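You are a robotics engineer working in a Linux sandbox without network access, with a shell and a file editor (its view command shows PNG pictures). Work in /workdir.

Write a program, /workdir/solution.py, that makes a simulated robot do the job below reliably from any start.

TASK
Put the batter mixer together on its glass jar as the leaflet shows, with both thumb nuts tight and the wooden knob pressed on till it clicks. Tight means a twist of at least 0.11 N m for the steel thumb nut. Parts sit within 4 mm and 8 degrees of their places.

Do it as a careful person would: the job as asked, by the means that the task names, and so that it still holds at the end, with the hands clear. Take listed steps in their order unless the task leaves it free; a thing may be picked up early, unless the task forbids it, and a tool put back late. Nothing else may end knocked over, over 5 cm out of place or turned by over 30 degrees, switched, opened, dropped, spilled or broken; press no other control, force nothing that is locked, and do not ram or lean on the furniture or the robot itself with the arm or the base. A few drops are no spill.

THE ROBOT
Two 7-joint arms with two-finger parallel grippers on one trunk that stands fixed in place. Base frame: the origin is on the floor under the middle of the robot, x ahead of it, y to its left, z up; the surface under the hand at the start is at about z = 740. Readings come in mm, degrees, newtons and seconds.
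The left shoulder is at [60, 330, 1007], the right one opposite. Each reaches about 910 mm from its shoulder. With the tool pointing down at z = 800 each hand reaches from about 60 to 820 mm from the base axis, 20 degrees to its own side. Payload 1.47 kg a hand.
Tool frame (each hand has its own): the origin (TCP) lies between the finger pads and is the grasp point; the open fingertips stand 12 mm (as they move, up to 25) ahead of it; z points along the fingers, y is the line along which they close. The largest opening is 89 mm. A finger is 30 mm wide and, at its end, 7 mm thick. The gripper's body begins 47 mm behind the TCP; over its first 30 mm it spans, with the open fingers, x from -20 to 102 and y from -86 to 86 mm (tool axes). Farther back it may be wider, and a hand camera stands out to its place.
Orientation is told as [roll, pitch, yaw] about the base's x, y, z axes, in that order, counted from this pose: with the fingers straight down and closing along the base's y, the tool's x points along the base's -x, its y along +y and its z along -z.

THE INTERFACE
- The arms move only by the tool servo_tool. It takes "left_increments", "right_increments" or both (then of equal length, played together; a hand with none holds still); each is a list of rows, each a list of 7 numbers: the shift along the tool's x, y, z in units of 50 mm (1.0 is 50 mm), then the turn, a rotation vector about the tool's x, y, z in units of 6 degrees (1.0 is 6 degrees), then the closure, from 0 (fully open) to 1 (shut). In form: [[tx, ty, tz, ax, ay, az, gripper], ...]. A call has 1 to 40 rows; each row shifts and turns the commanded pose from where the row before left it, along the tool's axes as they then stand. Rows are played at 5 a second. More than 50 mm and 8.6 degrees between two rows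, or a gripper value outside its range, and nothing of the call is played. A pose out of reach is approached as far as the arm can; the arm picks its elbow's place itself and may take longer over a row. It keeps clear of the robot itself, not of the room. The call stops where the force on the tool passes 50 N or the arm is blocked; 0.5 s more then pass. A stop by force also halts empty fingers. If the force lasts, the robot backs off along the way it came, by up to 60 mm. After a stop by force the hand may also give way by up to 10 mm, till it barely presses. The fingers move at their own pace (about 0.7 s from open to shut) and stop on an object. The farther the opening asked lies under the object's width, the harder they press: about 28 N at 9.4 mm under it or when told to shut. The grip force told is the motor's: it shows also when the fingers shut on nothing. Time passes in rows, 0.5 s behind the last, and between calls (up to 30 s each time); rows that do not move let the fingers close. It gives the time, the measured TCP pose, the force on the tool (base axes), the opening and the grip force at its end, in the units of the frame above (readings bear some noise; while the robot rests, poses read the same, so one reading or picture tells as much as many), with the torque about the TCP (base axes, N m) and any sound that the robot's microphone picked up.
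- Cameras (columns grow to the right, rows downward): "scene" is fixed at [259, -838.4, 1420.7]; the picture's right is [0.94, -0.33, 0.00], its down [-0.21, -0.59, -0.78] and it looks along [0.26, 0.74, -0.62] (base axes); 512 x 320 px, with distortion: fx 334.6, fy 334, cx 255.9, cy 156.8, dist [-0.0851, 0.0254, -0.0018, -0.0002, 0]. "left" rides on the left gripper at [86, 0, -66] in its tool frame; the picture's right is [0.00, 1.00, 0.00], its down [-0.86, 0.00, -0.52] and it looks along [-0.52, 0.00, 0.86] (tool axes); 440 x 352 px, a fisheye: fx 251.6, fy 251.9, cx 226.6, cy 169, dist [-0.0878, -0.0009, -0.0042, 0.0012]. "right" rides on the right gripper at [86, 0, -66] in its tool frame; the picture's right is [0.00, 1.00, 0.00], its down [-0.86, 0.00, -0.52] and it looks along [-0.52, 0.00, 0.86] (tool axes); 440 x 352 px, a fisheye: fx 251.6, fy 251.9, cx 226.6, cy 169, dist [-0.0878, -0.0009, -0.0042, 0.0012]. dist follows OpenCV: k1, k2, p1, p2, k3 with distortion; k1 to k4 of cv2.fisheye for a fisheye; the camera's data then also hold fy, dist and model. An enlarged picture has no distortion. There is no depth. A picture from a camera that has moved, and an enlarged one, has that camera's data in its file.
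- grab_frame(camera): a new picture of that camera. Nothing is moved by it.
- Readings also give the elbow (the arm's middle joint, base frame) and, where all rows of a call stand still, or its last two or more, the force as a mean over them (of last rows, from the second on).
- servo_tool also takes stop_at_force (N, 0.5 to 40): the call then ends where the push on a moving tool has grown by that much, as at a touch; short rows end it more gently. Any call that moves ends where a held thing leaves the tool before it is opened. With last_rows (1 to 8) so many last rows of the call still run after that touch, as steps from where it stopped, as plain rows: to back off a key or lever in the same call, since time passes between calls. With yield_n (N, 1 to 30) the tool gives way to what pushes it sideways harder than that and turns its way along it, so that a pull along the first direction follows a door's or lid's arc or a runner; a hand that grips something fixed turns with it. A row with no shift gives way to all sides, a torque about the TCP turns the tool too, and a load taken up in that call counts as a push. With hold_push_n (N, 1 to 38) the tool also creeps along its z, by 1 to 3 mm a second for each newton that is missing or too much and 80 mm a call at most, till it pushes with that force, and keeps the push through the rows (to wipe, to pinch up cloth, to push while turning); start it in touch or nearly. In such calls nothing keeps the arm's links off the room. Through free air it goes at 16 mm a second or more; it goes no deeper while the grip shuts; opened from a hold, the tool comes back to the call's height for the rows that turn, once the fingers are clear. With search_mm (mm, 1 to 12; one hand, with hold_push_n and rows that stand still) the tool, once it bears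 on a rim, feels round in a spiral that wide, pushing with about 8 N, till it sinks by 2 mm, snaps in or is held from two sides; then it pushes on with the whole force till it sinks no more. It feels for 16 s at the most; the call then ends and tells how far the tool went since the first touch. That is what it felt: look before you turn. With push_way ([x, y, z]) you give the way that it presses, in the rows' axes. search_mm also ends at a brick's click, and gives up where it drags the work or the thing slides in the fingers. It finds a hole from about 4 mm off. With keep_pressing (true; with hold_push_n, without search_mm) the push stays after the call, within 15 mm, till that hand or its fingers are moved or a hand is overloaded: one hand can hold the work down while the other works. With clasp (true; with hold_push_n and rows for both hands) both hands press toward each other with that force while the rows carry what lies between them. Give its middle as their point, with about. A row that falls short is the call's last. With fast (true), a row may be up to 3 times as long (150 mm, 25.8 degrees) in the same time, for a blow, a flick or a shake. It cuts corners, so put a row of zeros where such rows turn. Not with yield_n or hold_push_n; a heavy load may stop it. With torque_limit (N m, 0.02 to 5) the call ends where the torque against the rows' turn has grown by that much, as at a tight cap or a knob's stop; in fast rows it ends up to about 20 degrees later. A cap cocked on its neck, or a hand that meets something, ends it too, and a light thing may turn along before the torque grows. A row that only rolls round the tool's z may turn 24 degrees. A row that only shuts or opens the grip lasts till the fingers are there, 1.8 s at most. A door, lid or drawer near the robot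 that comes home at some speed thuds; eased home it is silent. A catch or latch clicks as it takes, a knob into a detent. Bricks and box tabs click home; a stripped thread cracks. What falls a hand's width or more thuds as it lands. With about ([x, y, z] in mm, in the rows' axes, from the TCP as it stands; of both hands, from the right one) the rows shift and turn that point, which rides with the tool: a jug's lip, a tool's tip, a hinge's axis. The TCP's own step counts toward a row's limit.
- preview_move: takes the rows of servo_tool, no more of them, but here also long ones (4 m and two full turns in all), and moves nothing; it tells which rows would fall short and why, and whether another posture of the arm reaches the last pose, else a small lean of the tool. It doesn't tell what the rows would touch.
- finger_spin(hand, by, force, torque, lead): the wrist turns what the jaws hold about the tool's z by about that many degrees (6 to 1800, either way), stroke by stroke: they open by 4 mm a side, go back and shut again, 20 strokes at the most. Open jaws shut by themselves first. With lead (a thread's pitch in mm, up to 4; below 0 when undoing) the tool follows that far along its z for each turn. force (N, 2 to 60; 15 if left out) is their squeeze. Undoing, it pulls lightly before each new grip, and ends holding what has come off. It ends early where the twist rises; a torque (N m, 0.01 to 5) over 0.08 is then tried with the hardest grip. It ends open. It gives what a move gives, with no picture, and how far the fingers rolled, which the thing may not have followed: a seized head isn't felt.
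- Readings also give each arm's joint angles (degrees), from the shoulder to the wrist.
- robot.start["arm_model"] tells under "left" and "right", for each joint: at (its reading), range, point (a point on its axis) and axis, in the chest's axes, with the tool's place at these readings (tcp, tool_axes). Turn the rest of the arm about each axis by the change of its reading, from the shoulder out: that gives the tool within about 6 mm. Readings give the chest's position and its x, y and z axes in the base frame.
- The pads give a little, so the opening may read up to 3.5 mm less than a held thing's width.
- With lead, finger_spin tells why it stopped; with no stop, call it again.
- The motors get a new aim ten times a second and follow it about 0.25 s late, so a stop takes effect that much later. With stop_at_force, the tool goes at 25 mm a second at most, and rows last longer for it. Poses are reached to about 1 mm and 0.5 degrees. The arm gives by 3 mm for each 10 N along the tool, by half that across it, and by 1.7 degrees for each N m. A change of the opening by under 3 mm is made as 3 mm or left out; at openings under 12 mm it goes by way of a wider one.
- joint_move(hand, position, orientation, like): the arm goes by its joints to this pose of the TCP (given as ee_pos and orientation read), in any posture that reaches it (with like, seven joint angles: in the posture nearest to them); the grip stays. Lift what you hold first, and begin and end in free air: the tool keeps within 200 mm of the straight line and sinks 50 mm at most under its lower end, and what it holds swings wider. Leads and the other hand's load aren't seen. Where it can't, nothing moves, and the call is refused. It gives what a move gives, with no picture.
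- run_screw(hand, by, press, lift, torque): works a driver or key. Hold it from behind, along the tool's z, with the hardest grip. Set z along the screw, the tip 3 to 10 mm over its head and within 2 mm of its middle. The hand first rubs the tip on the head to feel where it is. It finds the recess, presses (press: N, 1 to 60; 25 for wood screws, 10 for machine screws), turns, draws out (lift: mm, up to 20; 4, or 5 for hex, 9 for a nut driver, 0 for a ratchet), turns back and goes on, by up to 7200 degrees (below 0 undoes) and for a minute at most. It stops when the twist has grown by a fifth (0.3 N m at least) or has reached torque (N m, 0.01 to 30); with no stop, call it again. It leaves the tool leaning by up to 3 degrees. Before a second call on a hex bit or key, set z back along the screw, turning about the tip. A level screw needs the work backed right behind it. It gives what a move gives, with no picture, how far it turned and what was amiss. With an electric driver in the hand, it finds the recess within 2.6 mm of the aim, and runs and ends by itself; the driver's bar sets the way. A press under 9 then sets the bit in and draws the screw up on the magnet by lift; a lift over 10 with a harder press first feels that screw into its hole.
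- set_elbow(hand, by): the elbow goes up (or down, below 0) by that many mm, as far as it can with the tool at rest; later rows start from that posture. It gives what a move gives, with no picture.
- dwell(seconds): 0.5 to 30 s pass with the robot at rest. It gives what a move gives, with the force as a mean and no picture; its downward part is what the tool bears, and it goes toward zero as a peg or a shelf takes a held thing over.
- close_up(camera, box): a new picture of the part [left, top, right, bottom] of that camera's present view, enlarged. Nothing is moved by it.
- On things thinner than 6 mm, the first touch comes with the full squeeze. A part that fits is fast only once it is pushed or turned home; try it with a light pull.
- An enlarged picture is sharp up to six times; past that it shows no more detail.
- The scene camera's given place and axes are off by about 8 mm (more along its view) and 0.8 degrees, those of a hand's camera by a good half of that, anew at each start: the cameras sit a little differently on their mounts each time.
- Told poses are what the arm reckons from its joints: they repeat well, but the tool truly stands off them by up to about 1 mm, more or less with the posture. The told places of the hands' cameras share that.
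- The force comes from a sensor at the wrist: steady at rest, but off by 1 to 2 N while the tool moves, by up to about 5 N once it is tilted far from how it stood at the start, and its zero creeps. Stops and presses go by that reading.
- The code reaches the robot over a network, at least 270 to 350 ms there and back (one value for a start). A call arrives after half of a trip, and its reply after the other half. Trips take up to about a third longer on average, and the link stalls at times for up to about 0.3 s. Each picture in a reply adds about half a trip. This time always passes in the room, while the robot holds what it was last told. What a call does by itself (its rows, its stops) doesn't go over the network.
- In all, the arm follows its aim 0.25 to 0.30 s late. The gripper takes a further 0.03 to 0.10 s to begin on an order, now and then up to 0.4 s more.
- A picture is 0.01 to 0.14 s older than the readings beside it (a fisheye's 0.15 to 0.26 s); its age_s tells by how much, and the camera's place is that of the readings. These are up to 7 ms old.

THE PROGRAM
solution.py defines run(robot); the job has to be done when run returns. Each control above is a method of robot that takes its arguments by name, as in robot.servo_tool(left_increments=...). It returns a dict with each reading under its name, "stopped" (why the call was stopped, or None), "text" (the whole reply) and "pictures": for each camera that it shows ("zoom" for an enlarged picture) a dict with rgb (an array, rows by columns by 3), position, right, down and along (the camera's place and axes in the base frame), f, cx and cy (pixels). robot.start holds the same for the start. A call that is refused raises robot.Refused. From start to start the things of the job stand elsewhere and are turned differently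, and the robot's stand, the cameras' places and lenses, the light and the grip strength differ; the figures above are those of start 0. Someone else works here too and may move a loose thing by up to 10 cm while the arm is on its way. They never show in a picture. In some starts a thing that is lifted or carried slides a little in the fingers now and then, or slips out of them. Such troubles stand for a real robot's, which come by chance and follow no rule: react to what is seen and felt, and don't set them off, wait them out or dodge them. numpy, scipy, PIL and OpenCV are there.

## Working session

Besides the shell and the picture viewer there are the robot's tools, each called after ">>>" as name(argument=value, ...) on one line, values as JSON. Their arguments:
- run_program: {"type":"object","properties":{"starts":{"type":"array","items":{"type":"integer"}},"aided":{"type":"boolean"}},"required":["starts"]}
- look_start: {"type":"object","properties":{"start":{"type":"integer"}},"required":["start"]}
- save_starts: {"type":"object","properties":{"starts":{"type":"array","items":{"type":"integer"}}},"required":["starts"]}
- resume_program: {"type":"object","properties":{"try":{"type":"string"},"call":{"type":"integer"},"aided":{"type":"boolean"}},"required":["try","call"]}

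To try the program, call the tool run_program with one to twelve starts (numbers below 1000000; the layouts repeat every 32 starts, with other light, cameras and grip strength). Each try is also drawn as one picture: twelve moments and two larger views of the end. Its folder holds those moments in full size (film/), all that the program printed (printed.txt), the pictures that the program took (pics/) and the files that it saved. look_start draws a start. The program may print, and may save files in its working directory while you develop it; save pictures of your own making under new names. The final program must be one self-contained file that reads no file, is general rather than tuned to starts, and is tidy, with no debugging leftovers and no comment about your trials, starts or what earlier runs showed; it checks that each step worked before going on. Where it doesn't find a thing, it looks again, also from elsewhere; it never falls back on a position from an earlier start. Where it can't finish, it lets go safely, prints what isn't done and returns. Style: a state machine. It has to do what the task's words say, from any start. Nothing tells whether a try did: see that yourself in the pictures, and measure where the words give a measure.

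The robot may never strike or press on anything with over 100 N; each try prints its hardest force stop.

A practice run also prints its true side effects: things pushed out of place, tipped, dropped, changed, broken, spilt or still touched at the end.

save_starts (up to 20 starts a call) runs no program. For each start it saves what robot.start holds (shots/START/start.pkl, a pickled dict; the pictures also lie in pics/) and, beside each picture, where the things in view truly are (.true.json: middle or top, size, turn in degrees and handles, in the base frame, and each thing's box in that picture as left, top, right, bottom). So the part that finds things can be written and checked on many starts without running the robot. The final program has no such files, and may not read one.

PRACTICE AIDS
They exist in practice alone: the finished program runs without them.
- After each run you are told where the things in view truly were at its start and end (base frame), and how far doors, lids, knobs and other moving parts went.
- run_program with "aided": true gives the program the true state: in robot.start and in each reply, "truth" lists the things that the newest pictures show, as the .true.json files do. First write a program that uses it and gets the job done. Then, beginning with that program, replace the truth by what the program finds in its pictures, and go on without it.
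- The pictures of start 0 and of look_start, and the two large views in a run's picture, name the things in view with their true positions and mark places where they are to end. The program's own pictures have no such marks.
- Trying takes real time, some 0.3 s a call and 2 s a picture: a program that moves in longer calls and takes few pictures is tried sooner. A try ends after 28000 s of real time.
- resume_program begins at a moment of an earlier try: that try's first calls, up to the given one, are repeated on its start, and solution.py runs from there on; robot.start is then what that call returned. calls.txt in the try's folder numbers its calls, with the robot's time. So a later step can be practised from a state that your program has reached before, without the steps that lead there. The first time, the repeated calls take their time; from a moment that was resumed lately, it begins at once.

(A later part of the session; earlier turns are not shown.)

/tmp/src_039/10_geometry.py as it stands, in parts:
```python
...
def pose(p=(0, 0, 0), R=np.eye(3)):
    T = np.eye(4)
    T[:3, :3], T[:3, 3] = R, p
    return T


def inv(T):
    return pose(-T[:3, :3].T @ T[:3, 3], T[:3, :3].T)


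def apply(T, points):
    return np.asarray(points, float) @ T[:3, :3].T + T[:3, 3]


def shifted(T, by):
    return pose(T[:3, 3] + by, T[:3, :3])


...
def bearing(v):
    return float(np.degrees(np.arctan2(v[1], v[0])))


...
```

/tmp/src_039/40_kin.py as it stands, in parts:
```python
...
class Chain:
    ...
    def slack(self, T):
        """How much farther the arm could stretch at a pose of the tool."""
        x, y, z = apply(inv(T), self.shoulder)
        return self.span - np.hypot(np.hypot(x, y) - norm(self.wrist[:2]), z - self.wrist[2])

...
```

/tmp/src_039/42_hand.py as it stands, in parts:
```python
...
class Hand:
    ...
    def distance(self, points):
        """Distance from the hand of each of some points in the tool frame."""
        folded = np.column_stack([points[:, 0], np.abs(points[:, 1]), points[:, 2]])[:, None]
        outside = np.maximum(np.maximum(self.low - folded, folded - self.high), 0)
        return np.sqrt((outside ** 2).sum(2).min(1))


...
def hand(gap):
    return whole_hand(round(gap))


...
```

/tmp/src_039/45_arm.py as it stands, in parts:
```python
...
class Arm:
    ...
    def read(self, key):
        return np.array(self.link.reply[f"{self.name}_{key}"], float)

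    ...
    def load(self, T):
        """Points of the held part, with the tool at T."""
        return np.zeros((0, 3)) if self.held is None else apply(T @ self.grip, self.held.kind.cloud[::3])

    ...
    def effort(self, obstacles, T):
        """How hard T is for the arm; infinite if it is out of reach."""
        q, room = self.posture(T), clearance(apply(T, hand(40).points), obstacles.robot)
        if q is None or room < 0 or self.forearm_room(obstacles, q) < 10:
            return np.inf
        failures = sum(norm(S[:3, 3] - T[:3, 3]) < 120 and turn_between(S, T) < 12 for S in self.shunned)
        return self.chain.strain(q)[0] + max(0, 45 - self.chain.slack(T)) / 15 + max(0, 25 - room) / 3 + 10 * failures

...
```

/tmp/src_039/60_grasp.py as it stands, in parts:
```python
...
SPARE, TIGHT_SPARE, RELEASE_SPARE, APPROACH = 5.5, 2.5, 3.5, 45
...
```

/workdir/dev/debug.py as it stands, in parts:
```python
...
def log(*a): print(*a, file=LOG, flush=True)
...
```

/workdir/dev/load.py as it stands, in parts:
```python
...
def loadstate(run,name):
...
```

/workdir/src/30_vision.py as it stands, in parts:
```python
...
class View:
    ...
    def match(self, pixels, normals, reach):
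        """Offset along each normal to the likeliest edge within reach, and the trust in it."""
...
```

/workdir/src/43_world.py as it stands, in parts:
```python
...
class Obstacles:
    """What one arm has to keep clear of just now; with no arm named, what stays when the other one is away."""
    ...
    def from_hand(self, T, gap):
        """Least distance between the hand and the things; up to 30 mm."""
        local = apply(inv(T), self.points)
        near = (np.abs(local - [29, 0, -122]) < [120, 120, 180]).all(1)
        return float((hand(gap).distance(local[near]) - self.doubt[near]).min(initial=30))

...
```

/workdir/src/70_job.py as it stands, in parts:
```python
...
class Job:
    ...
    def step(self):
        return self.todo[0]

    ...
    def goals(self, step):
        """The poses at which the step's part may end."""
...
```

View /workdir/runs/041_start43/film.png

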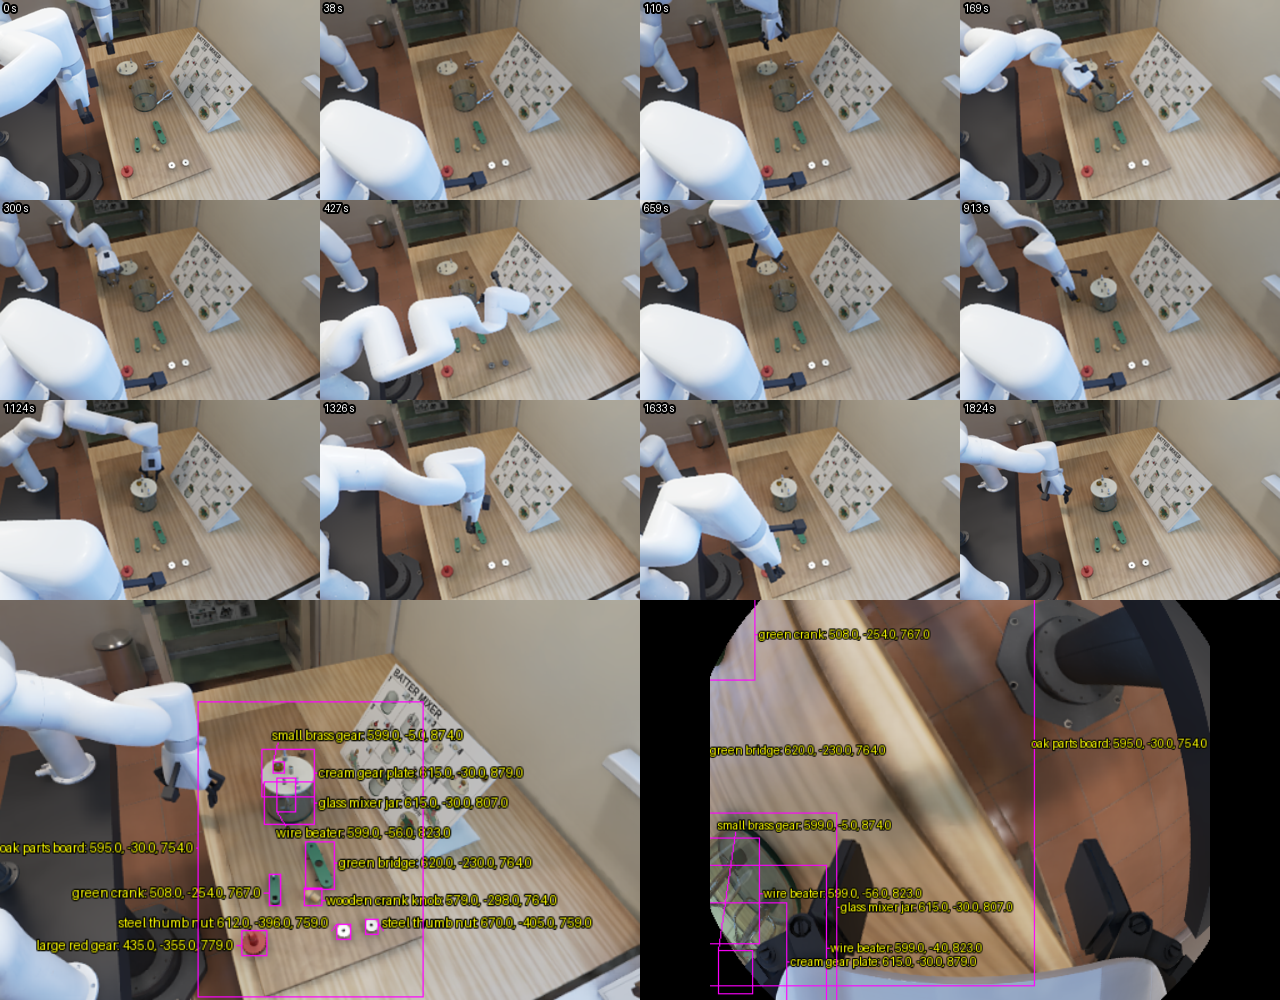

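```bash
cd /workdir; python3 - <<'E'
import glob,re,collections
C=collections.defaultdict(list)
for f in sorted(glob.glob('runs/0[34]*/log.txt')):
    cur=None
    for l in open(f):
        m=re.match(r'== #\d+ t=\d+ real=\d+ (.*): (\w+)',l)
        if m:
            if cur and cur[2]: C[cur[0]].append(cur[1])
            cur=[m[1].rstrip(' 12'),0,False] if m[2]=='fit' else None
        elif cur and "'stop_at_force': 5" in l:
            cur[2]=True
            cur[1]+= 'as much as was asked' in l
for k,v in C.items(): print(k,len(v),sorted(collections.Counter(v).items()))
E
grep -E "inspect . jar" runs/041_start44/log.txt | cut -c1-150; cat > /tmp/h5.py <<'E'
exec(open('/workdir/dev/load.py').read())
for run,st in [a.split(':') for a in sys.argv[1:]]:
    job=loadstate(run,st);w=job.world;arm=job.arm;obs=Obstacles(w,None);step=job.step
    print('---',run,st,arm.name,step.label,'anchor',w.built[step.on].T[:3,3],'%.1f'%bearing(w.built[step.on].T[:3,0]),'jar z',w.built['jar'].T[2,3],'plate',w.built['plate'].T[:3,3])
    gap=max(arm.width+2*RELEASE_SPARE,15)
    for g in job.goals(step):
        T=g@inv(arm.grip)
        rooms=[obs.from_hand(S,gap) for S in (T,shifted(T,Z*step.rise/2),T@pose([0,0,-20]))]
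        loc=apply(inv(T),obs.points);d=hand(gap).distance(loc)-obs.doubt;p=obs.points[d.argmin()]
        print('  side %.0f'%bearing(T[:3,0]),'slack %.0f'%arm.chain.slack(T),np.array(rooms),'at',apply(inv(w.built['plate'].T),p),'tool',loc[d.argmin()],'effort %.1f'%arm.effort(obs,T))
E
export OMP_NUM_THREADS=1; python3 /tmp/h5.py 041_start43:346_park 041_start43:376_park 041_start43:456_park
```

```text
beater 93 [(0, 82), (1, 8), (15, 3)]
plate 43 [(0, 36), (1, 2), (3, 1), (5, 1), (11, 1), (15, 2)]
brass gear 78 [(0, 67), (1, 10), (15, 1)]
red gear 35 [(0, 20), (1, 9), (2, 2), (3, 3), (5, 1)]
bridge 34 [(0, 31), (1, 2), (2, 1)]
thumb nut 66 [(1, 60), (2, 1), (4, 2), (5, 3)]
crank 31 [(0, 28), (1, 2), (5, 1)]
knob 30 [(0, 21), (1, 4), (2, 1), (3, 2), (4, 2)]
  fit32 inspect r jar a=0.67 core [615.62  19.09 764.47] tilt 0.0 yaw -90.1 d [ 1.91 -2.38  0.47] r [ 0.02 -0.02 -0.1 ]
  fit33 inspect r jar a=0.67 core [615.64  19.12 764.45] tilt 0.0 yaw -90.1
  fit35 inspect r jar a=0.70 core [615.32  19.22 764.22] tilt 0.1 yaw -90.0 d [-0.13 -0.3  -0.26] r [-0.05  0.11  0.07]
  fit43 inspect r jar a=0.60 core [615.6   18.92 764.37] tilt 0.1 yaw -90.1 d [0.3  0.28 0.15] r [ 0.05 -0.17 -0.08]
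  fit45 inspect r jar a=0.58 core [615.65  19.24 764.12] tilt 0.1 yaw -89.8 d [-0.32  0.05 -0.25] r [-0.    0.21  0.31]
  fit50 inspect r jar a=0.68 core [615.78  18.99 764.22] tilt 0.1 yaw -84.2 d [0.25 0.13 0.1 ] r [ 0.03 -0.13  5.59]
--- 041_start43 346_park right brass gear 1 anchor [598.8   -2.43 760.09] 0.9 jar z 750.875864502883 plate [613.91 -28.85 862.73]
  side 86 slack 42 [0.  0.  5.1] at [-4.62  7.09 20.09] tool [-10.82  23.84  16.96] effort 0.4
  side 176 slack 127 [0.   0.   0.56] at [-53.14   2.84  19.  ] tool [-6.77 27.99 16.9 ] effort 0.3
  side -94 slack 113 [0.   0.   1.13] at [-47.84   2.34  12.5 ] tool [-11.27 -16.06  24.88] effort 0.2
  side -4 slack 27 [ 0.   11.61  8.01] at [-46.36 -12.42   6.  ] tool [ 13.71 -20.12  24.97] effort 1.3
--- 041_start43 376_park left brass gear 1 anchor [598.58  -2.98 758.97] 0.5 jar z 750.5644293939348 plate [613.86 -28.87 862.42]
  side 137 slack 17 [0.   1.66 1.65] at [-50.    2.   17.7] tool [-6.23 29.77 16.45] effort 3.1
  side -133 slack 62 [0.44 2.7  7.95] at [-3.54  5.46 17.53] tool [ -8.56 -30.44  16.1 ] effort 0.2
  side -43 slack 132 [0.  1.6 1.6] at [-50.    2.   15.1] tool [-14.6  -29.69  17.  ] effort 0.1
  side 47 slack 86 [0.51 1.99 7.79] at [-3.54  5.46 25.22] tool [-9.79 30.51  7.8 ] effort 0.2
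--- 041_start43 456_park left brass gear 2 anchor [599.25 -55.64 759.22] 91.2 jar z 750.6380289672152 plate [614.47 -29.93 862.49]
  side -30 slack -17 [0.04 2.14 5.44] at [ 2.72  4.92 26.5 ] tool [ 13.27 -30.04   5.31] effort inf
  side 60 slack 52 [0.   0.4  0.42] at [43.34  6.84 17.7 ] tool [ 5.69 28.01 16.58] effort 0.2
  side 150 slack 108 [0.   3.37 7.8 ] at [ 4.62  7.09 20.09] tool [ 0.5  29.55 15.54] effort 0.8
  side -120 slack 38 [0.   1.08 0.3 ] at [43.34  6.84 15.1 ] tool [ 14.45 -27.95  16.79] effort 0.6
```

```bash
cd /workdir; wc -l src/*.py; cat src/70_job.py
```

```text
    13 src/00_head.py
    85 src/10_geometry.py
   106 src/20_shape.py
   156 src/25_parts.py
   329 src/30_vision.py
   166 src/35_survey.py
    88 src/40_kin.py
    57 src/42_hand.py
   135 src/43_world.py
   356 src/45_arm.py
   165 src/60_grasp.py
   606 src/70_job.py
  2262 total
# ---------------------------------------------------------------- the job

class Step:
    """One step of the leaflet: a part goes on the point `at` of the part named `on`.

    height: where it ends over the jar's foot. rise: from how far above that it is lowered.
    near: how close to its end it has to sink. spins: the turns at which it fits.
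    over: other parts that it passes over. socket: its point that goes on.
    travel: the last of the way, which it has to be screwed or pressed.
    """

    def __init__(self, label, kind, on, at, height, rise, near, spins, over=(), socket=(0, 0), travel=0):
        self.label, self.kind, self.on, self.at, self.height, self.rise = label, kind, on, at, height, rise
        self.near, self.spins, self.over, self.socket, self.travel = near, spins, over, socket, travel


DECK = JAR_HEIGHT + PLATE_TOP
STEPS = [
    *[Step(f"beater {i + 1}", "beater", "jar", (*at, SOCKET_TOP), SOCKET_FLOOR, 114, 8, QUARTERS)
      for i, at in enumerate(SHAFTS)],
    Step("plate", "plate", "jar", (0, 0, JAR_HEIGHT), JAR_HEIGHT, 40, 4, (0,), ("beater 1", "beater 2")),
    *[Step(f"brass gear {i + 1}", "brass gear", f"beater {i + 1}", (0, 0, BEATER_LENGTH - 6), DECK, 28, 6, QUARTERS)
      for i in range(2)],
    Step("red gear", "red gear", "plate", (*AXLE, AXLE_TOP), DECK, 32, 6, QUARTERS),
    Step("bridge", "bridge", "plate", (*AXLE, STUD_TOP), JAR_HEIGHT + SPACER_TOP, 51, 6, (0, 180)),
    *[Step(f"thumb nut {i + 1}", "thumb nut", "plate", (*at, STUD_TOP), JAR_HEIGHT + SPACER_TOP + BRIDGE_THICK, 24, 10.5,
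           range(0, 360, 30), travel=7) for i, at in enumerate(POSTS)],
    Step("crank", "crank", "red gear", (0, 0, RED_TOP - 3), DECK + HUB_TOP, 26, 6, QUARTERS, socket=(-CRANK_ARM, 0)),
    Step("knob", "knob", "crank", (CRANK_ARM, 0, CRANK_PIN_TOP), DECK + HUB_TOP + CRANK_THICK, 26, 10, range(0, 360, 15),
         travel=7),
]
TILES = {"left": (500, 250, 0), "right": (-500, -250)}
SURVEY_SHIFTS = ((0, 0), (-70, 90), (20, -90))
SMALL_TURNS = attitudes([0], 1, (0, -4, 4, -8, 8))
FAIR_FIT, MOST_TROUBLES, FARTHEST_SHIFT = 0.3, 10, 130
TIGHT, TIGHT_UNHELD, STEADYING, HARDEST_PUSH = 0.2, 0.16, 10, 40


class Job:
    """The state machine. Each state is a method that returns the next one."""

    def __init__(self, robot):
        self.link, self.world, dice = Link(robot), World(), np.random.default_rng(0)
        self.arms = self.world.arms = [Arm(self.link, name, self.world, dice) for name in ("left", "right")]
        self.todo, self.troubles = list(STEPS), 0
        self.surveys, self.views, self.calibrated, self.refuted = 0, {}, set(), []
        self.part = self.arm = self.grasp = self.opening = self.onward = self.site = None
        self.fastened, self.doubts = None, 0

    def run(self):
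        state = self.survey
        while state is not None:
            state = self.advance(state)

    def advance(self, state):
        try:
            return state()
        except Trouble as trouble:
            return self.recover(trouble)

    @property
    def step(self):
        return self.todo[0]

    def use(self, arm):
        """Get the other arm out of the way. If this one hems it in, this one goes first."""
        other = self.other(arm)
        if norm(other.tool[:3, 3] - other.home[:3, 3]) > 10:
            try:
                other.go(other.home)
            except Blocked:
                arm.go(arm.home)
                other.go(other.home)
        return arm

    def other(self, arm):
        return self.arms[1 - self.arms.index(arm)]

    def nearest_arm(self, thing):
        return min(self.arms, key=lambda arm: norm((thing.core - arm.chain.shoulder)[:2]))

    # -- finding things

    def survey(self):
        """Photograph the whole table and take stock of what lies on it."""
        shift = SURVEY_SHIFTS[self.surveys % len(SURVEY_SHIFTS)]
        self.surveys += 1
        for arm in self.arms:
            self.use(arm)
            for row, y in enumerate(TILES[arm.name]):
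                for x in (265, 515, 765)[::1 - 2 * (row % 2)]:
                    eye = np.array([np.clip(x + shift[0], 400, 600), np.clip(y + shift[1], -450, 450), 1160.0])
                    R = downward(0, 16 + np.degrees(np.arctan2(x - eye[0], 400)))
                    arm.go(pose(eye - R @ arm.mount[:3, 3], R), FULL_GAP)
                    self.views[x, y] = arm.look(np.array([x, y, self.world.table + 20]), 155)
        self.take_stock()
        return self.calibrate if len(self.calibrated) < len(self.arms) else self.choose

    def likeliest(self, survey, kind, allowed, count):
        """(score, thing) for the best few spots for a kind of part. A spot that has proved empty before counts for less."""
        spots = list(itertools.islice(survey.spots(kind, allowed), count + 4))
        if kind.radius < 25:
            spots = [survey.examine(kind, spot) for spot in spots]
        spots = [(score * 0.6 ** sum(name == kind.name and norm(xy - at) < 15 for name, at in self.refuted), xy, R)
                 for score, xy, R in spots]
        best = []
        for score, xy, R in sorted(spots, key=first, reverse=True):
            if all(cdist([xy], other.cloud[:, :2]).min() > 8 for _, other in best):
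                best.append((score, Thing(kind, self.world.resting(kind, xy, R), SURVEY_DOUBT)))
        return best[:count]

    def find_mixer(self):
        """Find the jar, or the plate once it lies on it, and take all that is built to stand there."""
        world, xy, lidded = self.world, map_xy(), "plate" in self.world.built
        allowed = (np.abs(xy[..., 0] - 520) < 280) & (np.abs(xy[..., 1]) < 450)
        if self.site is not None:
            allowed &= np.linalg.norm(xy - self.site, axis=-1) < FARTHEST_SHIFT
        survey = Survey(self.views, world.table + (JAR_HEIGHT - BOARD_THICK / 2) * lidded)
        found = self.likeliest(survey, kit()["plate" if lidded else "jar"], allowed, 1)[0][1]
        if len(world.built) < 2:
            world.built["jar"] = found
        world.move_mixer(pose((found.core - world.base().core) * [1, 1, 0]), SURVEY_DOUBT)

    def take_stock(self):
        world, xy = self.world, map_xy()
        if len(world.built) < 2 or world.base().doubt:
            self.find_mixer()
        survey = Survey(self.views, world.table, world.lid())
        if world.board is None:
            world.board = survey.board(world.built["jar"].core)
            world.set_leaflet(survey.leaflet(world.board))
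        allowed = (world.inside_board(xy) > -160) & ((xy - world.board[:2, 3]) @ world.board[:2, 0] > -230)
        if len(world.sheet):
            allowed &= ~footprint(np.vstack([world.sheet, world.sheet + [400, 0, 0]]), 8)
        allowed &= ~footprint(world.built["jar"].cloud, 4)
        wanted = collections.Counter([step.kind for step in self.todo if step.label not in world.built] + ["stand"] * 2)
        wanted.subtract(arm.held.kind.name for arm in self.arms if arm.held is not None)
        world.loose = [thing for thing in world.loose if thing.kind.name == "rails"]
        for name, kind in kit().items():
            for score, thing in self.likeliest(survey, kind, allowed, wanted[name]) if wanted[name] > 0 else ():
                if score > (0.5 if name == "stand" else 0.15):
                    world.loose.append(thing)
                    allowed &= ~footprint(thing.cloud, 6)

    def calibrate(self):
        """Find out how each arm's camera and joints are off their told places, from a flat part seen from all sides."""
        for arm in self.arms:
            if arm.name in self.calibrated:
                continue
            flat = [thing for thing in self.world.loose if thing.kind.name in ("plate", "bridge")]
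            if not flat:
                raise Lost("neither the plate nor the bridge was found")
            thing = min(flat, key=lambda thing: norm((thing.core - arm.chain.shoulder)[:2]))
            kind, sightings = thing.kind, []
            for _ in self.use(arm).tour(thing.core, kind.radius, 10, variety=1.0):
                view = arm.look(thing.core, kind.radius + 20)
                score, T = recognise_level(view, kind, thing.core)
                if score > 1.3 * kind.clear:
                    sightings.append((view, arm.chain.forward(arm.joints)[1:], T))
            if len(sightings) < 7:
                self.refute(thing)
            correction, zeros, T, stray = calibrate(kind, sightings)
            if stray > 1.2 or agreement([view for view, _, _ in sightings], kind.shape, T) < kind.clear:
                raise Lost(f"the {arm.name} camera's views of the {kind.name} do not agree")
            arm.correction, arm.zeros = correction, zeros
            arm.aim = arm.tool
            self.calibrated.add(arm.name)
            self.measured(thing, T)
            for view in self.views.values():
                view.camera = view.told @ correction if view.name == arm.name else view.camera
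        self.world.board = None
        self.take_stock()
        return self.choose

    def refute(self, thing):
        self.refuted.append((thing.kind.name, thing.core[:2]))
        raise Lost(f"the {thing.kind.name} is not where it seemed to be")

    def measured(self, thing, T):
        """Take note of a loose part's pose from a close look."""
        if thing.kind.name == "knob":
            T = pose(T[:3, 3], frame(T[:3, 2], Z if abs(T[2, 2]) < 0.99 else X))
        thing.T, thing.doubt = T, 0.0
        on_rails = thing.kind.name == "bridge" and T[2, 3] - self.world.support(T[:3, 3]) > 5
        if on_rails and all(other.kind.name != "rails" for other in self.world.loose):
            self.world.loose.append(Thing(kit()["rails"], T))

    def choose(self):
        """Decide what to work on. A part that might roll off the table is seen to before its turn."""
        if not self.todo:
            return self.finish
        for arm in self.arms:
            if arm.held is not None:
                self.arm, self.part = arm, arm.held
                return self.onward
        if self.step.label in self.world.built:
            return self.check
        parts = [thing for thing in self.world.loose if self.troubles < 2 and self.world.may_roll_off(thing)]
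        parts = parts or [thing for thing in self.world.loose if thing.kind.name == self.step.kind]
        if not parts:
            raise Lost(f"no {self.step.kind} was found")
        self.part = parts[0] if self.part not in parts else self.part
        return self.find

    def doubtful_beside(self, part):
        tree = cKDTree(part.cloud)
        return [thing for thing in self.world.loose if thing.doubt and tree.query(thing.cloud)[0].min() < 35]

    def find(self):
        """Measure the part, and the things close beside it, from two sides; if it does not show, from two others."""
        part, arm = self.part, self.use(self.nearest_arm(self.part))
        views = {thing: [] for thing in (part, *self.doubtful_beside(part))}
        for count, _ in enumerate(arm.tour(part.core, part.kind.radius, 4)):
            for thing in views:
                views[thing].append(arm.look(thing.core, thing.kind.radius + 18))
            if count % 2:
                fits = {thing: scrutinise(views[thing][-2:], thing.kind, thing.core) for thing in views}
                seen = [thing for thing in views if fits[thing][0] > thing.kind.clear]
                for thing in seen:
                    self.measured(thing, fits[thing][1])
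                if part in seen:
                    return self.plan
        self.refute(part)

    def inspect(self, arm, labels):
        """Measure the mixer as far as it is built, and some of its parts closely. Gives how well each of them shows."""
        built, base = self.world.built, self.world.base()
        bridged = all(step.label != "bridge" for step in self.todo)
        kind, body = (kit()["bridged plate"], (base, built["bridge"])) if bridged else (base.kind, (base,))
        close, wide = {label: [] for label in labels if built[label] is not base}, []
        for _ in self.use(arm).tour(apply(built["jar"].T, [0, 0, DECK if "plate" in built else 70]), 80, 2):
            wide.append(arm.look(apply(base.T, [0, 0, 10 if "plate" in built else 60]), 88, body))
            for label in close:
                close[label].append(arm.look(*self.showing(built[label]), [built[label]]))
        score, T = seek(wide, kind, Prior(base.T, (5, 5, 2, 0.5, 0.5, 5)), SMALL_TURNS)
        if score < 1.3 * kind.clear or base.doubt:
            score, T = max((score, T), recognise(wide, kind, base.core, (14, 14, 3)), key=first)
        if score < kind.clear:
            if base.doubt:
                self.refute(base)
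            base.doubt = SURVEY_DOUBT
            raise Lost(f"the {base.kind.name} is not where it was")
        self.world.move_mixer(T @ inv(base.T), 0.0)
        self.site, scores = base.core[:2], dict.fromkeys(labels, score)
        for label, views in close.items():
            scores[label], built[label].T = self.locate(views, label)
        return scores

    def locate(self, views, label):
        """(agreement, pose) of a part of the mixer that is about in its place."""
        part, step = self.world.built[label], next(step for step in STEPS if step.label == label)
        goal = min(self.goals(step), key=lambda goal: turn_between(goal, part.T))
        T = pose(goal[:3, 3] + step.travel / 2 * Z, turn(Z, bearing(part.T[:3, 0])))
        if part.kind.name == "beater" and "plate" not in self.world.built:
            leans = [turn(heading(side), lean) for lean in (1.2, 2.4) for side in range(0, 360, 45)]
            return track(views, part.kind, Prior(T, (0.7, 0.7, 1, 3, 3, 10)), 1.5, leans)
        if part.kind.name == "beater":
            return seek(views, part.kind, Prior(T, (1, 1, 1, 0.3, 0.3, 10)), SMALL_TURNS, (3, 3, 1))
        depth = 4 + step.travel / 2
        return seek(views, part.kind, Prior(T, (1.5, 1.5, depth, 2, 2, 10)), SMALL_TURNS, (3, 3, depth))

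    def showing(self, thing):
        """Middle and radius of what shows of a part of the mixer."""
        if thing.kind.name == "beater" and "plate" in self.world.built:
            return apply(thing.T, [0, 0, BEATER_LENGTH - 8]), 20
        return thing.core, thing.kind.radius + 8

    # -- planning

    def goals(self, step):
        """The poses at which the step's part may end."""
        anchor = self.world.built[step.on].T
        place = [*apply(anchor, step.at)[:2], self.world.built["jar"].T[2, 3] + step.height]
        goals = [pose(place, turn(Z, bearing(anchor[:3, 0]) + spin)) @ pose([*-np.array(step.socket), 0])
                 for spin in step.spins]
        if step.kind == "crank":
< truncated lines 291-343 >
...ame} has shifted")
        part.T = T
        offset = arm.settle(T @ grasp.T @ pose([0, 0, 10 - APPROACH]))
        if arm.line(offset @ T @ grasp.T, step=3, stop_at_force=6) and norm((inv(arm.tool) @ T @ grasp.T)[:3, 3]) > 2:
            self.world.bumps.append(apply(arm.tool, fingertips(arm.gap)))
            arm.line(arm.tool @ pose([0, 0, -APPROACH]), step=10)
            raise Trouble(f"the fingers met something beside the {part.kind.name}")
        arm.jaws(0)
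        if not -5 < arm.gap - grasp.width < 3:
            arm.jaws(max(grasp.width, arm.gap) + 2 * SPARE)
            arm.line(arm.tool @ pose([0, 0, -APPROACH]), step=10)
            raise Trouble(f"the jaws did not get hold of the {part.kind.name}")
        slip = (inv(arm.tool) @ T @ grasp.T)[:3, 3] * [1, 0, 1]
        arm.held, arm.grip, arm.width = part, pose(slip) @ inv(grasp.T), grasp.width
        self.world.bumps.clear()

    def check_grip(self, arm):
        """Measure how the part sits in the jaws. One that cannot be made out there is to be laid down."""
        kind, expected = arm.held.kind, arm.tool @ arm.grip
        view = arm.look(apply(expected, kind.core), kind.radius + 14, [arm.held])
        score, T = track_held(view, kind, expected, arm.tool @ pose([0, 0, tip_length(arm.gap) - 6]))
        if score < FAIR_FIT:
            self.onward = self.park
            raise Trouble(f"the {kind.name} does not sit in the jaws as it should")
        arm.grip = inv(arm.tool) @ T

    def pick(self):
        arm, grasp, part = self.use(self.arm), self.grasp, self.part
        arm.go(part.T @ grasp.T @ pose([0, 0, -APPROACH]), self.opening)
        self.take(arm, grasp, (2, 2, 0.5, 1, 1, 2))
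        self.world.loose.remove(part)
        arm.line(shifted(arm.aim, APPROACH * Z), step=8)
        self.check_grip(arm)
        return self.onward

    def meeting(self, giver, taker):
        """Pose of the beater, and the taker's grasp on it, at which it can pass from hand to hand."""
        obstacles, options, found = Obstacles(self.world, None), [], []
        side = bearing(taker.chain.shoulder - giver.chain.shoulder)
        grasps = passes(giver.grip, giver.gap, self.shaft_grasp(taker)[1])
        places = [(cost / 3 + (z - 900) / 60, [*spot, z]) for cost, spot in self.world.free_spots(60, 3)
                  for z in (900, 960, 1040)]
        for (cost, place), swing, tilt, (cramp, grasp) in itertools.product(places, (0, -30, 30), (35, 50), grasps):
            axis = turn(Z, side + swing) @ turn(Y, tilt) @ Z
            R = frame(axis, -Z) @ frame(Z, giver.grip[2, :3]).T
            options.append((cost + abs(swing) / 40 + cramp, pose(place - R @ [0, 0, 80], R), grasp))
        for cost, T, grasp in sorted(options, key=first):
            hands = ((giver, T @ inv(giver.grip)), (taker, T @ grasp.T))
            if len(found) < 20 and all(arm.room(obstacles, S) > 25 for arm, S in hands):
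                cost += sum(arm.effort(obstacles, S @ pose([0, 0, -back])) for arm, S in hands for back in (0, 60)) / 2
                if cost < np.inf and giver.elbow_room(hands[0][1], *hands[1]) > 20:
                    found.append((cost + giver.dice.random(), T, grasp))
        if not found:
            self.onward = self.park
            raise Trouble("the hands find no place to meet")
        return min(found, key=first)[1:]

    def hand_over(self):
        """Pass the beater to the other hand, which takes it by the end of its shaft."""
        giver, taker, part = self.arm, self.other(self.arm), self.part
        T, grasp = self.meeting(giver, taker)
        self.use(giver).go(T @ inv(giver.grip))
        self.check_grip(giver)
        part.T = giver.tool @ giver.grip
        taker.go(part.T @ grasp.T @ pose([0, 0, -APPROACH]), 24)
        self.onward = self.park
        self.take(taker, grasp, (1.5, 1.5, 1.5, 1, 1, 1))
        giver.held, self.arm, self.onward = None, taker, self.fit
        giver.jaws(giver.gap + 22)
        giver.line(giver.aim @ pose([0, 0, -70]), step=10)
        self.check_grip(self.use(taker))
        return self.fit

    def release(self, arm):
        part, arm.held = arm.held, None
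        part.T = arm.tool @ arm.grip
        arm.jaws(max(arm.gap + 2 * RELEASE_SPARE, 15))
        arm.line(arm.aim @ pose([0, 0, -APPROACH]), step=6)

    def park(self):
        self.lay_down(self.use(self.arm))
        return self.choose

    def lay_down(self, arm):
        """Lay the held part on the board, where it can be taken again."""
        self.part = part = arm.held
        spots = self.world.free_spots(part.kind.radius, 3)
        _, T = self.parking(arm, Obstacles(self.world, arm), spots, arm.grip, arm.width)
        if T is None:
            raise Trouble(f"there is no room to lay the {part.kind.name} down")
        self.put_down(arm, T)

    def put_down(self, arm, T):
        """Carry the held part high, for it may dangle; lower it at T till it touches, and let go."""
        part = arm.held
        for S in (arm.tool, T):
            with contextlib.suppress(Blocked):
                arm.go(arm.raised(S, part.kind.radius / 2))
        arm.go(shifted(T, (30 + part.kind.radius) * Z))
        early = arm.lower(T)
        self.release(arm)
        part.doubt = SURVEY_DOUBT
        self.world.loose.insert(0, part)
        if early > 15:
            raise Lost(f"the {part.kind.name} came down otherwise than planned")

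    def way_in(self, goal):
        """The poses through which the part is lowered to a goal, from the hover on."""
        step, seat = self.step, shifted(goal, -1.2 * Z)
        if step.kind != "plate":
            return [shifted(goal, step.rise * Z), seat]
        tips = np.array([apply(self.world.built[label].T, [0, 0, BEATER_LENGTH - 3]) for label in step.over])
        R = turn(Z, bearing(tips[1] - tips[0]))
        threaded = pose([*(tips.mean(0) - R @ [*np.mean(SHAFTS, axis=0), 0])[:2], goal[2, 3]], R)
        return [shifted(threaded, step.rise * Z), shifted(threaded, 17 * Z), shifted(goal, 14 * Z), seat]

    def fit(self):
        """Put the part in its place."""
        arm, step = self.arm, self.step
        if min(self.inspect(arm, (step.on, *step.over)).values()) < FAIR_FIT and self.troubles < 3:
            raise Trouble(f"the place of the {step.kind} does not show well")
        _, T = self.fitting(arm, Obstacles(self.world, None), arm.grip, arm.width)
        if T is None:
            self.onward = self.park
            return self.park
        hover, *way = self.way_in(T @ arm.grip)
        arm.go(hover @ inv(arm.grip))
        self.check_grip(arm)
        hover, *way = [T @ inv(arm.grip) for T in (hover, *way)]
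        offset, self.link.sounds = arm.settle(shifted(hover, -4 * Z)), ""
        if not all(arm.sink(offset @ T, step.near) for T in way):
            arm.line(shifted(arm.aim, (hover[2, 3] - arm.aim[2, 3]) * Z), step=6)
            raise Trouble(f"the {step.kind} does not go on")
        self.world.built[step.label], self.fastened, self.doubts = self.part, None, 0
        self.release(arm)
        return self.check

    def from_above(self, point, gap, leans=(0,)):
        """(cost, arm, pose) of each arm that can bring its fingertips down on a point of the mixer, the best first."""
        obstacles, best = Obstacles(self.world, None, self.part), []
        for arm in self.arms:
            options = []
            for side, lean in itertools.product(range(0, 360, 45), leans):
                R = downward(side, lean)
                T = pose(point - R[:, 2] * tip_length(gap), R)
                options.append((arm.effort(obstacles, T) + lean / 4 + arm.dice.random() / 2, arm, T))
            best.append(min(options, key=first))
        if min(best, key=first)[0] == np.inf:
            raise Trouble(f"no hand reaches the {self.step.kind} from above")
        return sorted((option for option in best if option[0] < np.inf), key=first)

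    def steadying(self, arm, turning):
        """(cost, pose) at which shut fingers lie on the far stud, clear of the other hand turning at a pose."""
        obstacles, options = Obstacles(self.world, None), []
        stud = apply(self.world.built["plate"].T, [-self.step.at[0], self.step.at[1], STUD_TOP + 1])
        swept = np.vstack([apply(turning @ pose(R=turn(Z, spin)), hand(NUT_WIDTH + 16).points) for spin in range(0, 360, 15)])
        for swing, roll in itertools.product(range(-60, 61, 15), (-90, 0, 90)):
            R = downward(bearing(turning[:3, 3] - stud) + swing, 84)
            T = pose(stud + R @ [PAD_HALF, 0, 10 - tip_length(0)], R @ turn(Z, roll))
            apart = hand(0).distance(apply(inv(T), swept)).min()
            if apart > 15 and obstacles.from_hand(shifted(T, 8 * Z), 0) > 4:
                cost = sum(arm.effort(obstacles, T @ pose([0, 0, -back])) for back in (0, 70)) / 2
                if cost < np.inf and arm.elbow_room(T, self.other(arm), turning) > 25:
                    options.append((cost + max(0, 30 - apart) / 5 + arm.dice.random(), T))
        return min(options, key=first, default=(np.inf, None))

    def tighten(self):
        """Screw the nut down with one hand, while the other, if it gets there, keeps the mixer from turning."""
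        gap, plans = NUT_WIDTH + 2 * SPARE, []
        for cost, arm, T in self.from_above(apply(self.part.T, [0, 0, NUT_COLLAR]), gap):
            effort, rest = self.steadying(self.other(arm), T)
            plans += [(cost + effort + 5 * self.troubles, arm, T, rest), (cost + 15, arm, T, None)]
        _, self.arm, T, rest = min(plans, key=first)
        helper = self.use(self.arm if rest is None else self.other(self.arm))
        with contextlib.nullcontext() if rest is None else helper.leaning(rest, STEADYING):
            self.arm.go(shifted(T, APPROACH * Z), gap)
            try:
                self.screw_down(self.arm, self.part, gap, TIGHT_UNHELD if rest is None else TIGHT)
            finally:
                self.arm.line(shifted(self.arm.aim, (T[2, 3] + APPROACH - self.arm.aim[2, 3]) * Z), step=6)
        return self.check

    def screw_down(self, arm, nut, gap, torque):
        """Turn the nut till it is down on the bridge and takes the twist, centring the jaws on it between runs."""
        seat, self.fastened = self.goals(self.step)[0][2, 3], False
        for _ in range(10):
            T = pose(nut.T[:3, 3] + (NUT_COLLAR + tip_length(gap)) * Z, downward(bearing(arm.tool[:3, 0])))
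            if arm.tool[2, 3] > T[2, 3] + 10 and arm.lower(arm.settle(shifted(T, 16 * Z)) @ T) > 5:
                raise Trouble("the open jaws do not go over the thumb nut")
            arm.settle(T)
            tight = arm.spin(780, torque)
            expected = Prior(shifted(nut.T, max(seat - nut.T[2, 3], -2 * THREAD_PITCH) * Z), (1, 1, 2, 2, 2, 20))
            view = arm.look(nut.core, nut.kind.radius + 10, [nut])
            score, nut.T = seek([view], nut.kind, expected, attitudes([0], 1, nut.kind.spins))
            if score < nut.kind.clear:
                raise Trouble("the thumb nut does not show between the fingers")
            if tight and nut.T[2, 3] > seat + 2:
                arm.spin(-180, 2 * torque)
                raise Trouble("the thumb nut sticks before it is down")
            if tight:
                self.fastened = True
                return
        raise Trouble("the thumb nut does not come tight")

    def clicked(self):
        return "snap" in self.link.sounds or "click" in self.link.sounds

    def press(self):
        """Push the knob onto its pin with the shut fingers, till it clicks."""
        _, self.arm, T = self.from_above(apply(self.part.T, [0, 0, KNOB_HEIGHT]), 0, (0, 10, 20))[0]
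        arm = self.use(self.arm)
        arm.go(shifted(T, 25 * Z), 0)
        offset = arm.settle(shifted(T, 8 * Z))
        arm.bear_down(offset @ T, HARDEST_PUSH, self.clicked)
        self.part.T = shifted(self.part.T, min(0, arm.tool[2, 3] - T[2, 3]) * Z)
        arm.line(shifted(offset @ T, APPROACH * Z), step=4)
        self.fastened = self.clicked()
        if not self.fastened:
            raise Trouble("the knob has not clicked")
        return self.check

    def misfit(self, step):
        """How far a part of the mixer is from its place: sideways, upwards and in degrees."""
        part = self.world.built[step.label]
        goal = min(self.goals(step), key=lambda goal: turn_between(goal, part.T))
        off = part.core - apply(goal, part.kind.core)
        return norm(off[:2]), off[2], angle(part.T[:3, 2], Z) if step.travel else turn_between(goal, part.T)

    def check(self):
        """See that the part sits in its place. If it twice does not, it counts as loose and is fitted anew."""
        step, self.part = self.step, self.world.built[self.step.label]
        score = self.inspect(self.arm, (step.label,))[step.label]
        aside, above, askew = self.misfit(step)
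        if score < FAIR_FIT or aside > 3.5 or above > 2.5 + step.travel or askew > 7:
            self.doubts += 1
            if self.doubts > 1 and self.fastened is None:
                self.part.doubt = SURVEY_DOUBT
                self.world.loose.insert(0, self.world.built.pop(step.label))
            raise Trouble(f"the {step.kind} does not sit right")
        if step.travel and (above > 3 or not self.fastened):
            return self.press if step.kind == "knob" else self.tighten
        print(f"{step.label}: in place")
        self.todo.pop(0)
        self.troubles = 0
        return self.choose

    # -- endings

    def recover(self, trouble):
        print(f"{self.step.label if self.todo else 'end'}: {trouble}")
        self.troubles += 1
        if self.troubles > MOST_TROUBLES:
            return self.finish
        return self.survey if isinstance(trouble, Lost) or len(self.calibrated) < 2 else self.choose

    def set_down(self, arm):
        """Lower the held part, as it hangs, onto the freest spot of the board, and let go."""
        kind, spot = arm.held.kind, self.world.free_spots(arm.held.kind.radius, 1)[0][1]
        self.put_down(arm, self.world.resting(kind, spot, (arm.tool @ arm.grip)[:3, :3]) @ inv(arm.grip))

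    def finish(self):
        """Lay down what is still held, take the hands away and tell how the job stands."""
        for _, arm in itertools.product(range(2), sorted(self.arms, key=lambda arm: arm.held is not None)):
            for let_go in (self.lay_down, self.set_down):
                with contextlib.suppress(Trouble):
                    if arm.held is not None:
                        let_go(arm)
            with contextlib.suppress(Trouble):
                if arm.held is None:
                    arm.go(arm.home)
        for arm in self.arms:
            if arm.held is not None:
                print(f"The {arm.name} hand keeps the {arm.held.kind.name}: it finds no safe place for it.")
        print("Not done: " + ", ".join(step.label for step in self.todo) if self.todo else "The mixer is put together.")


def run(robot):
    Job(robot).run()
```

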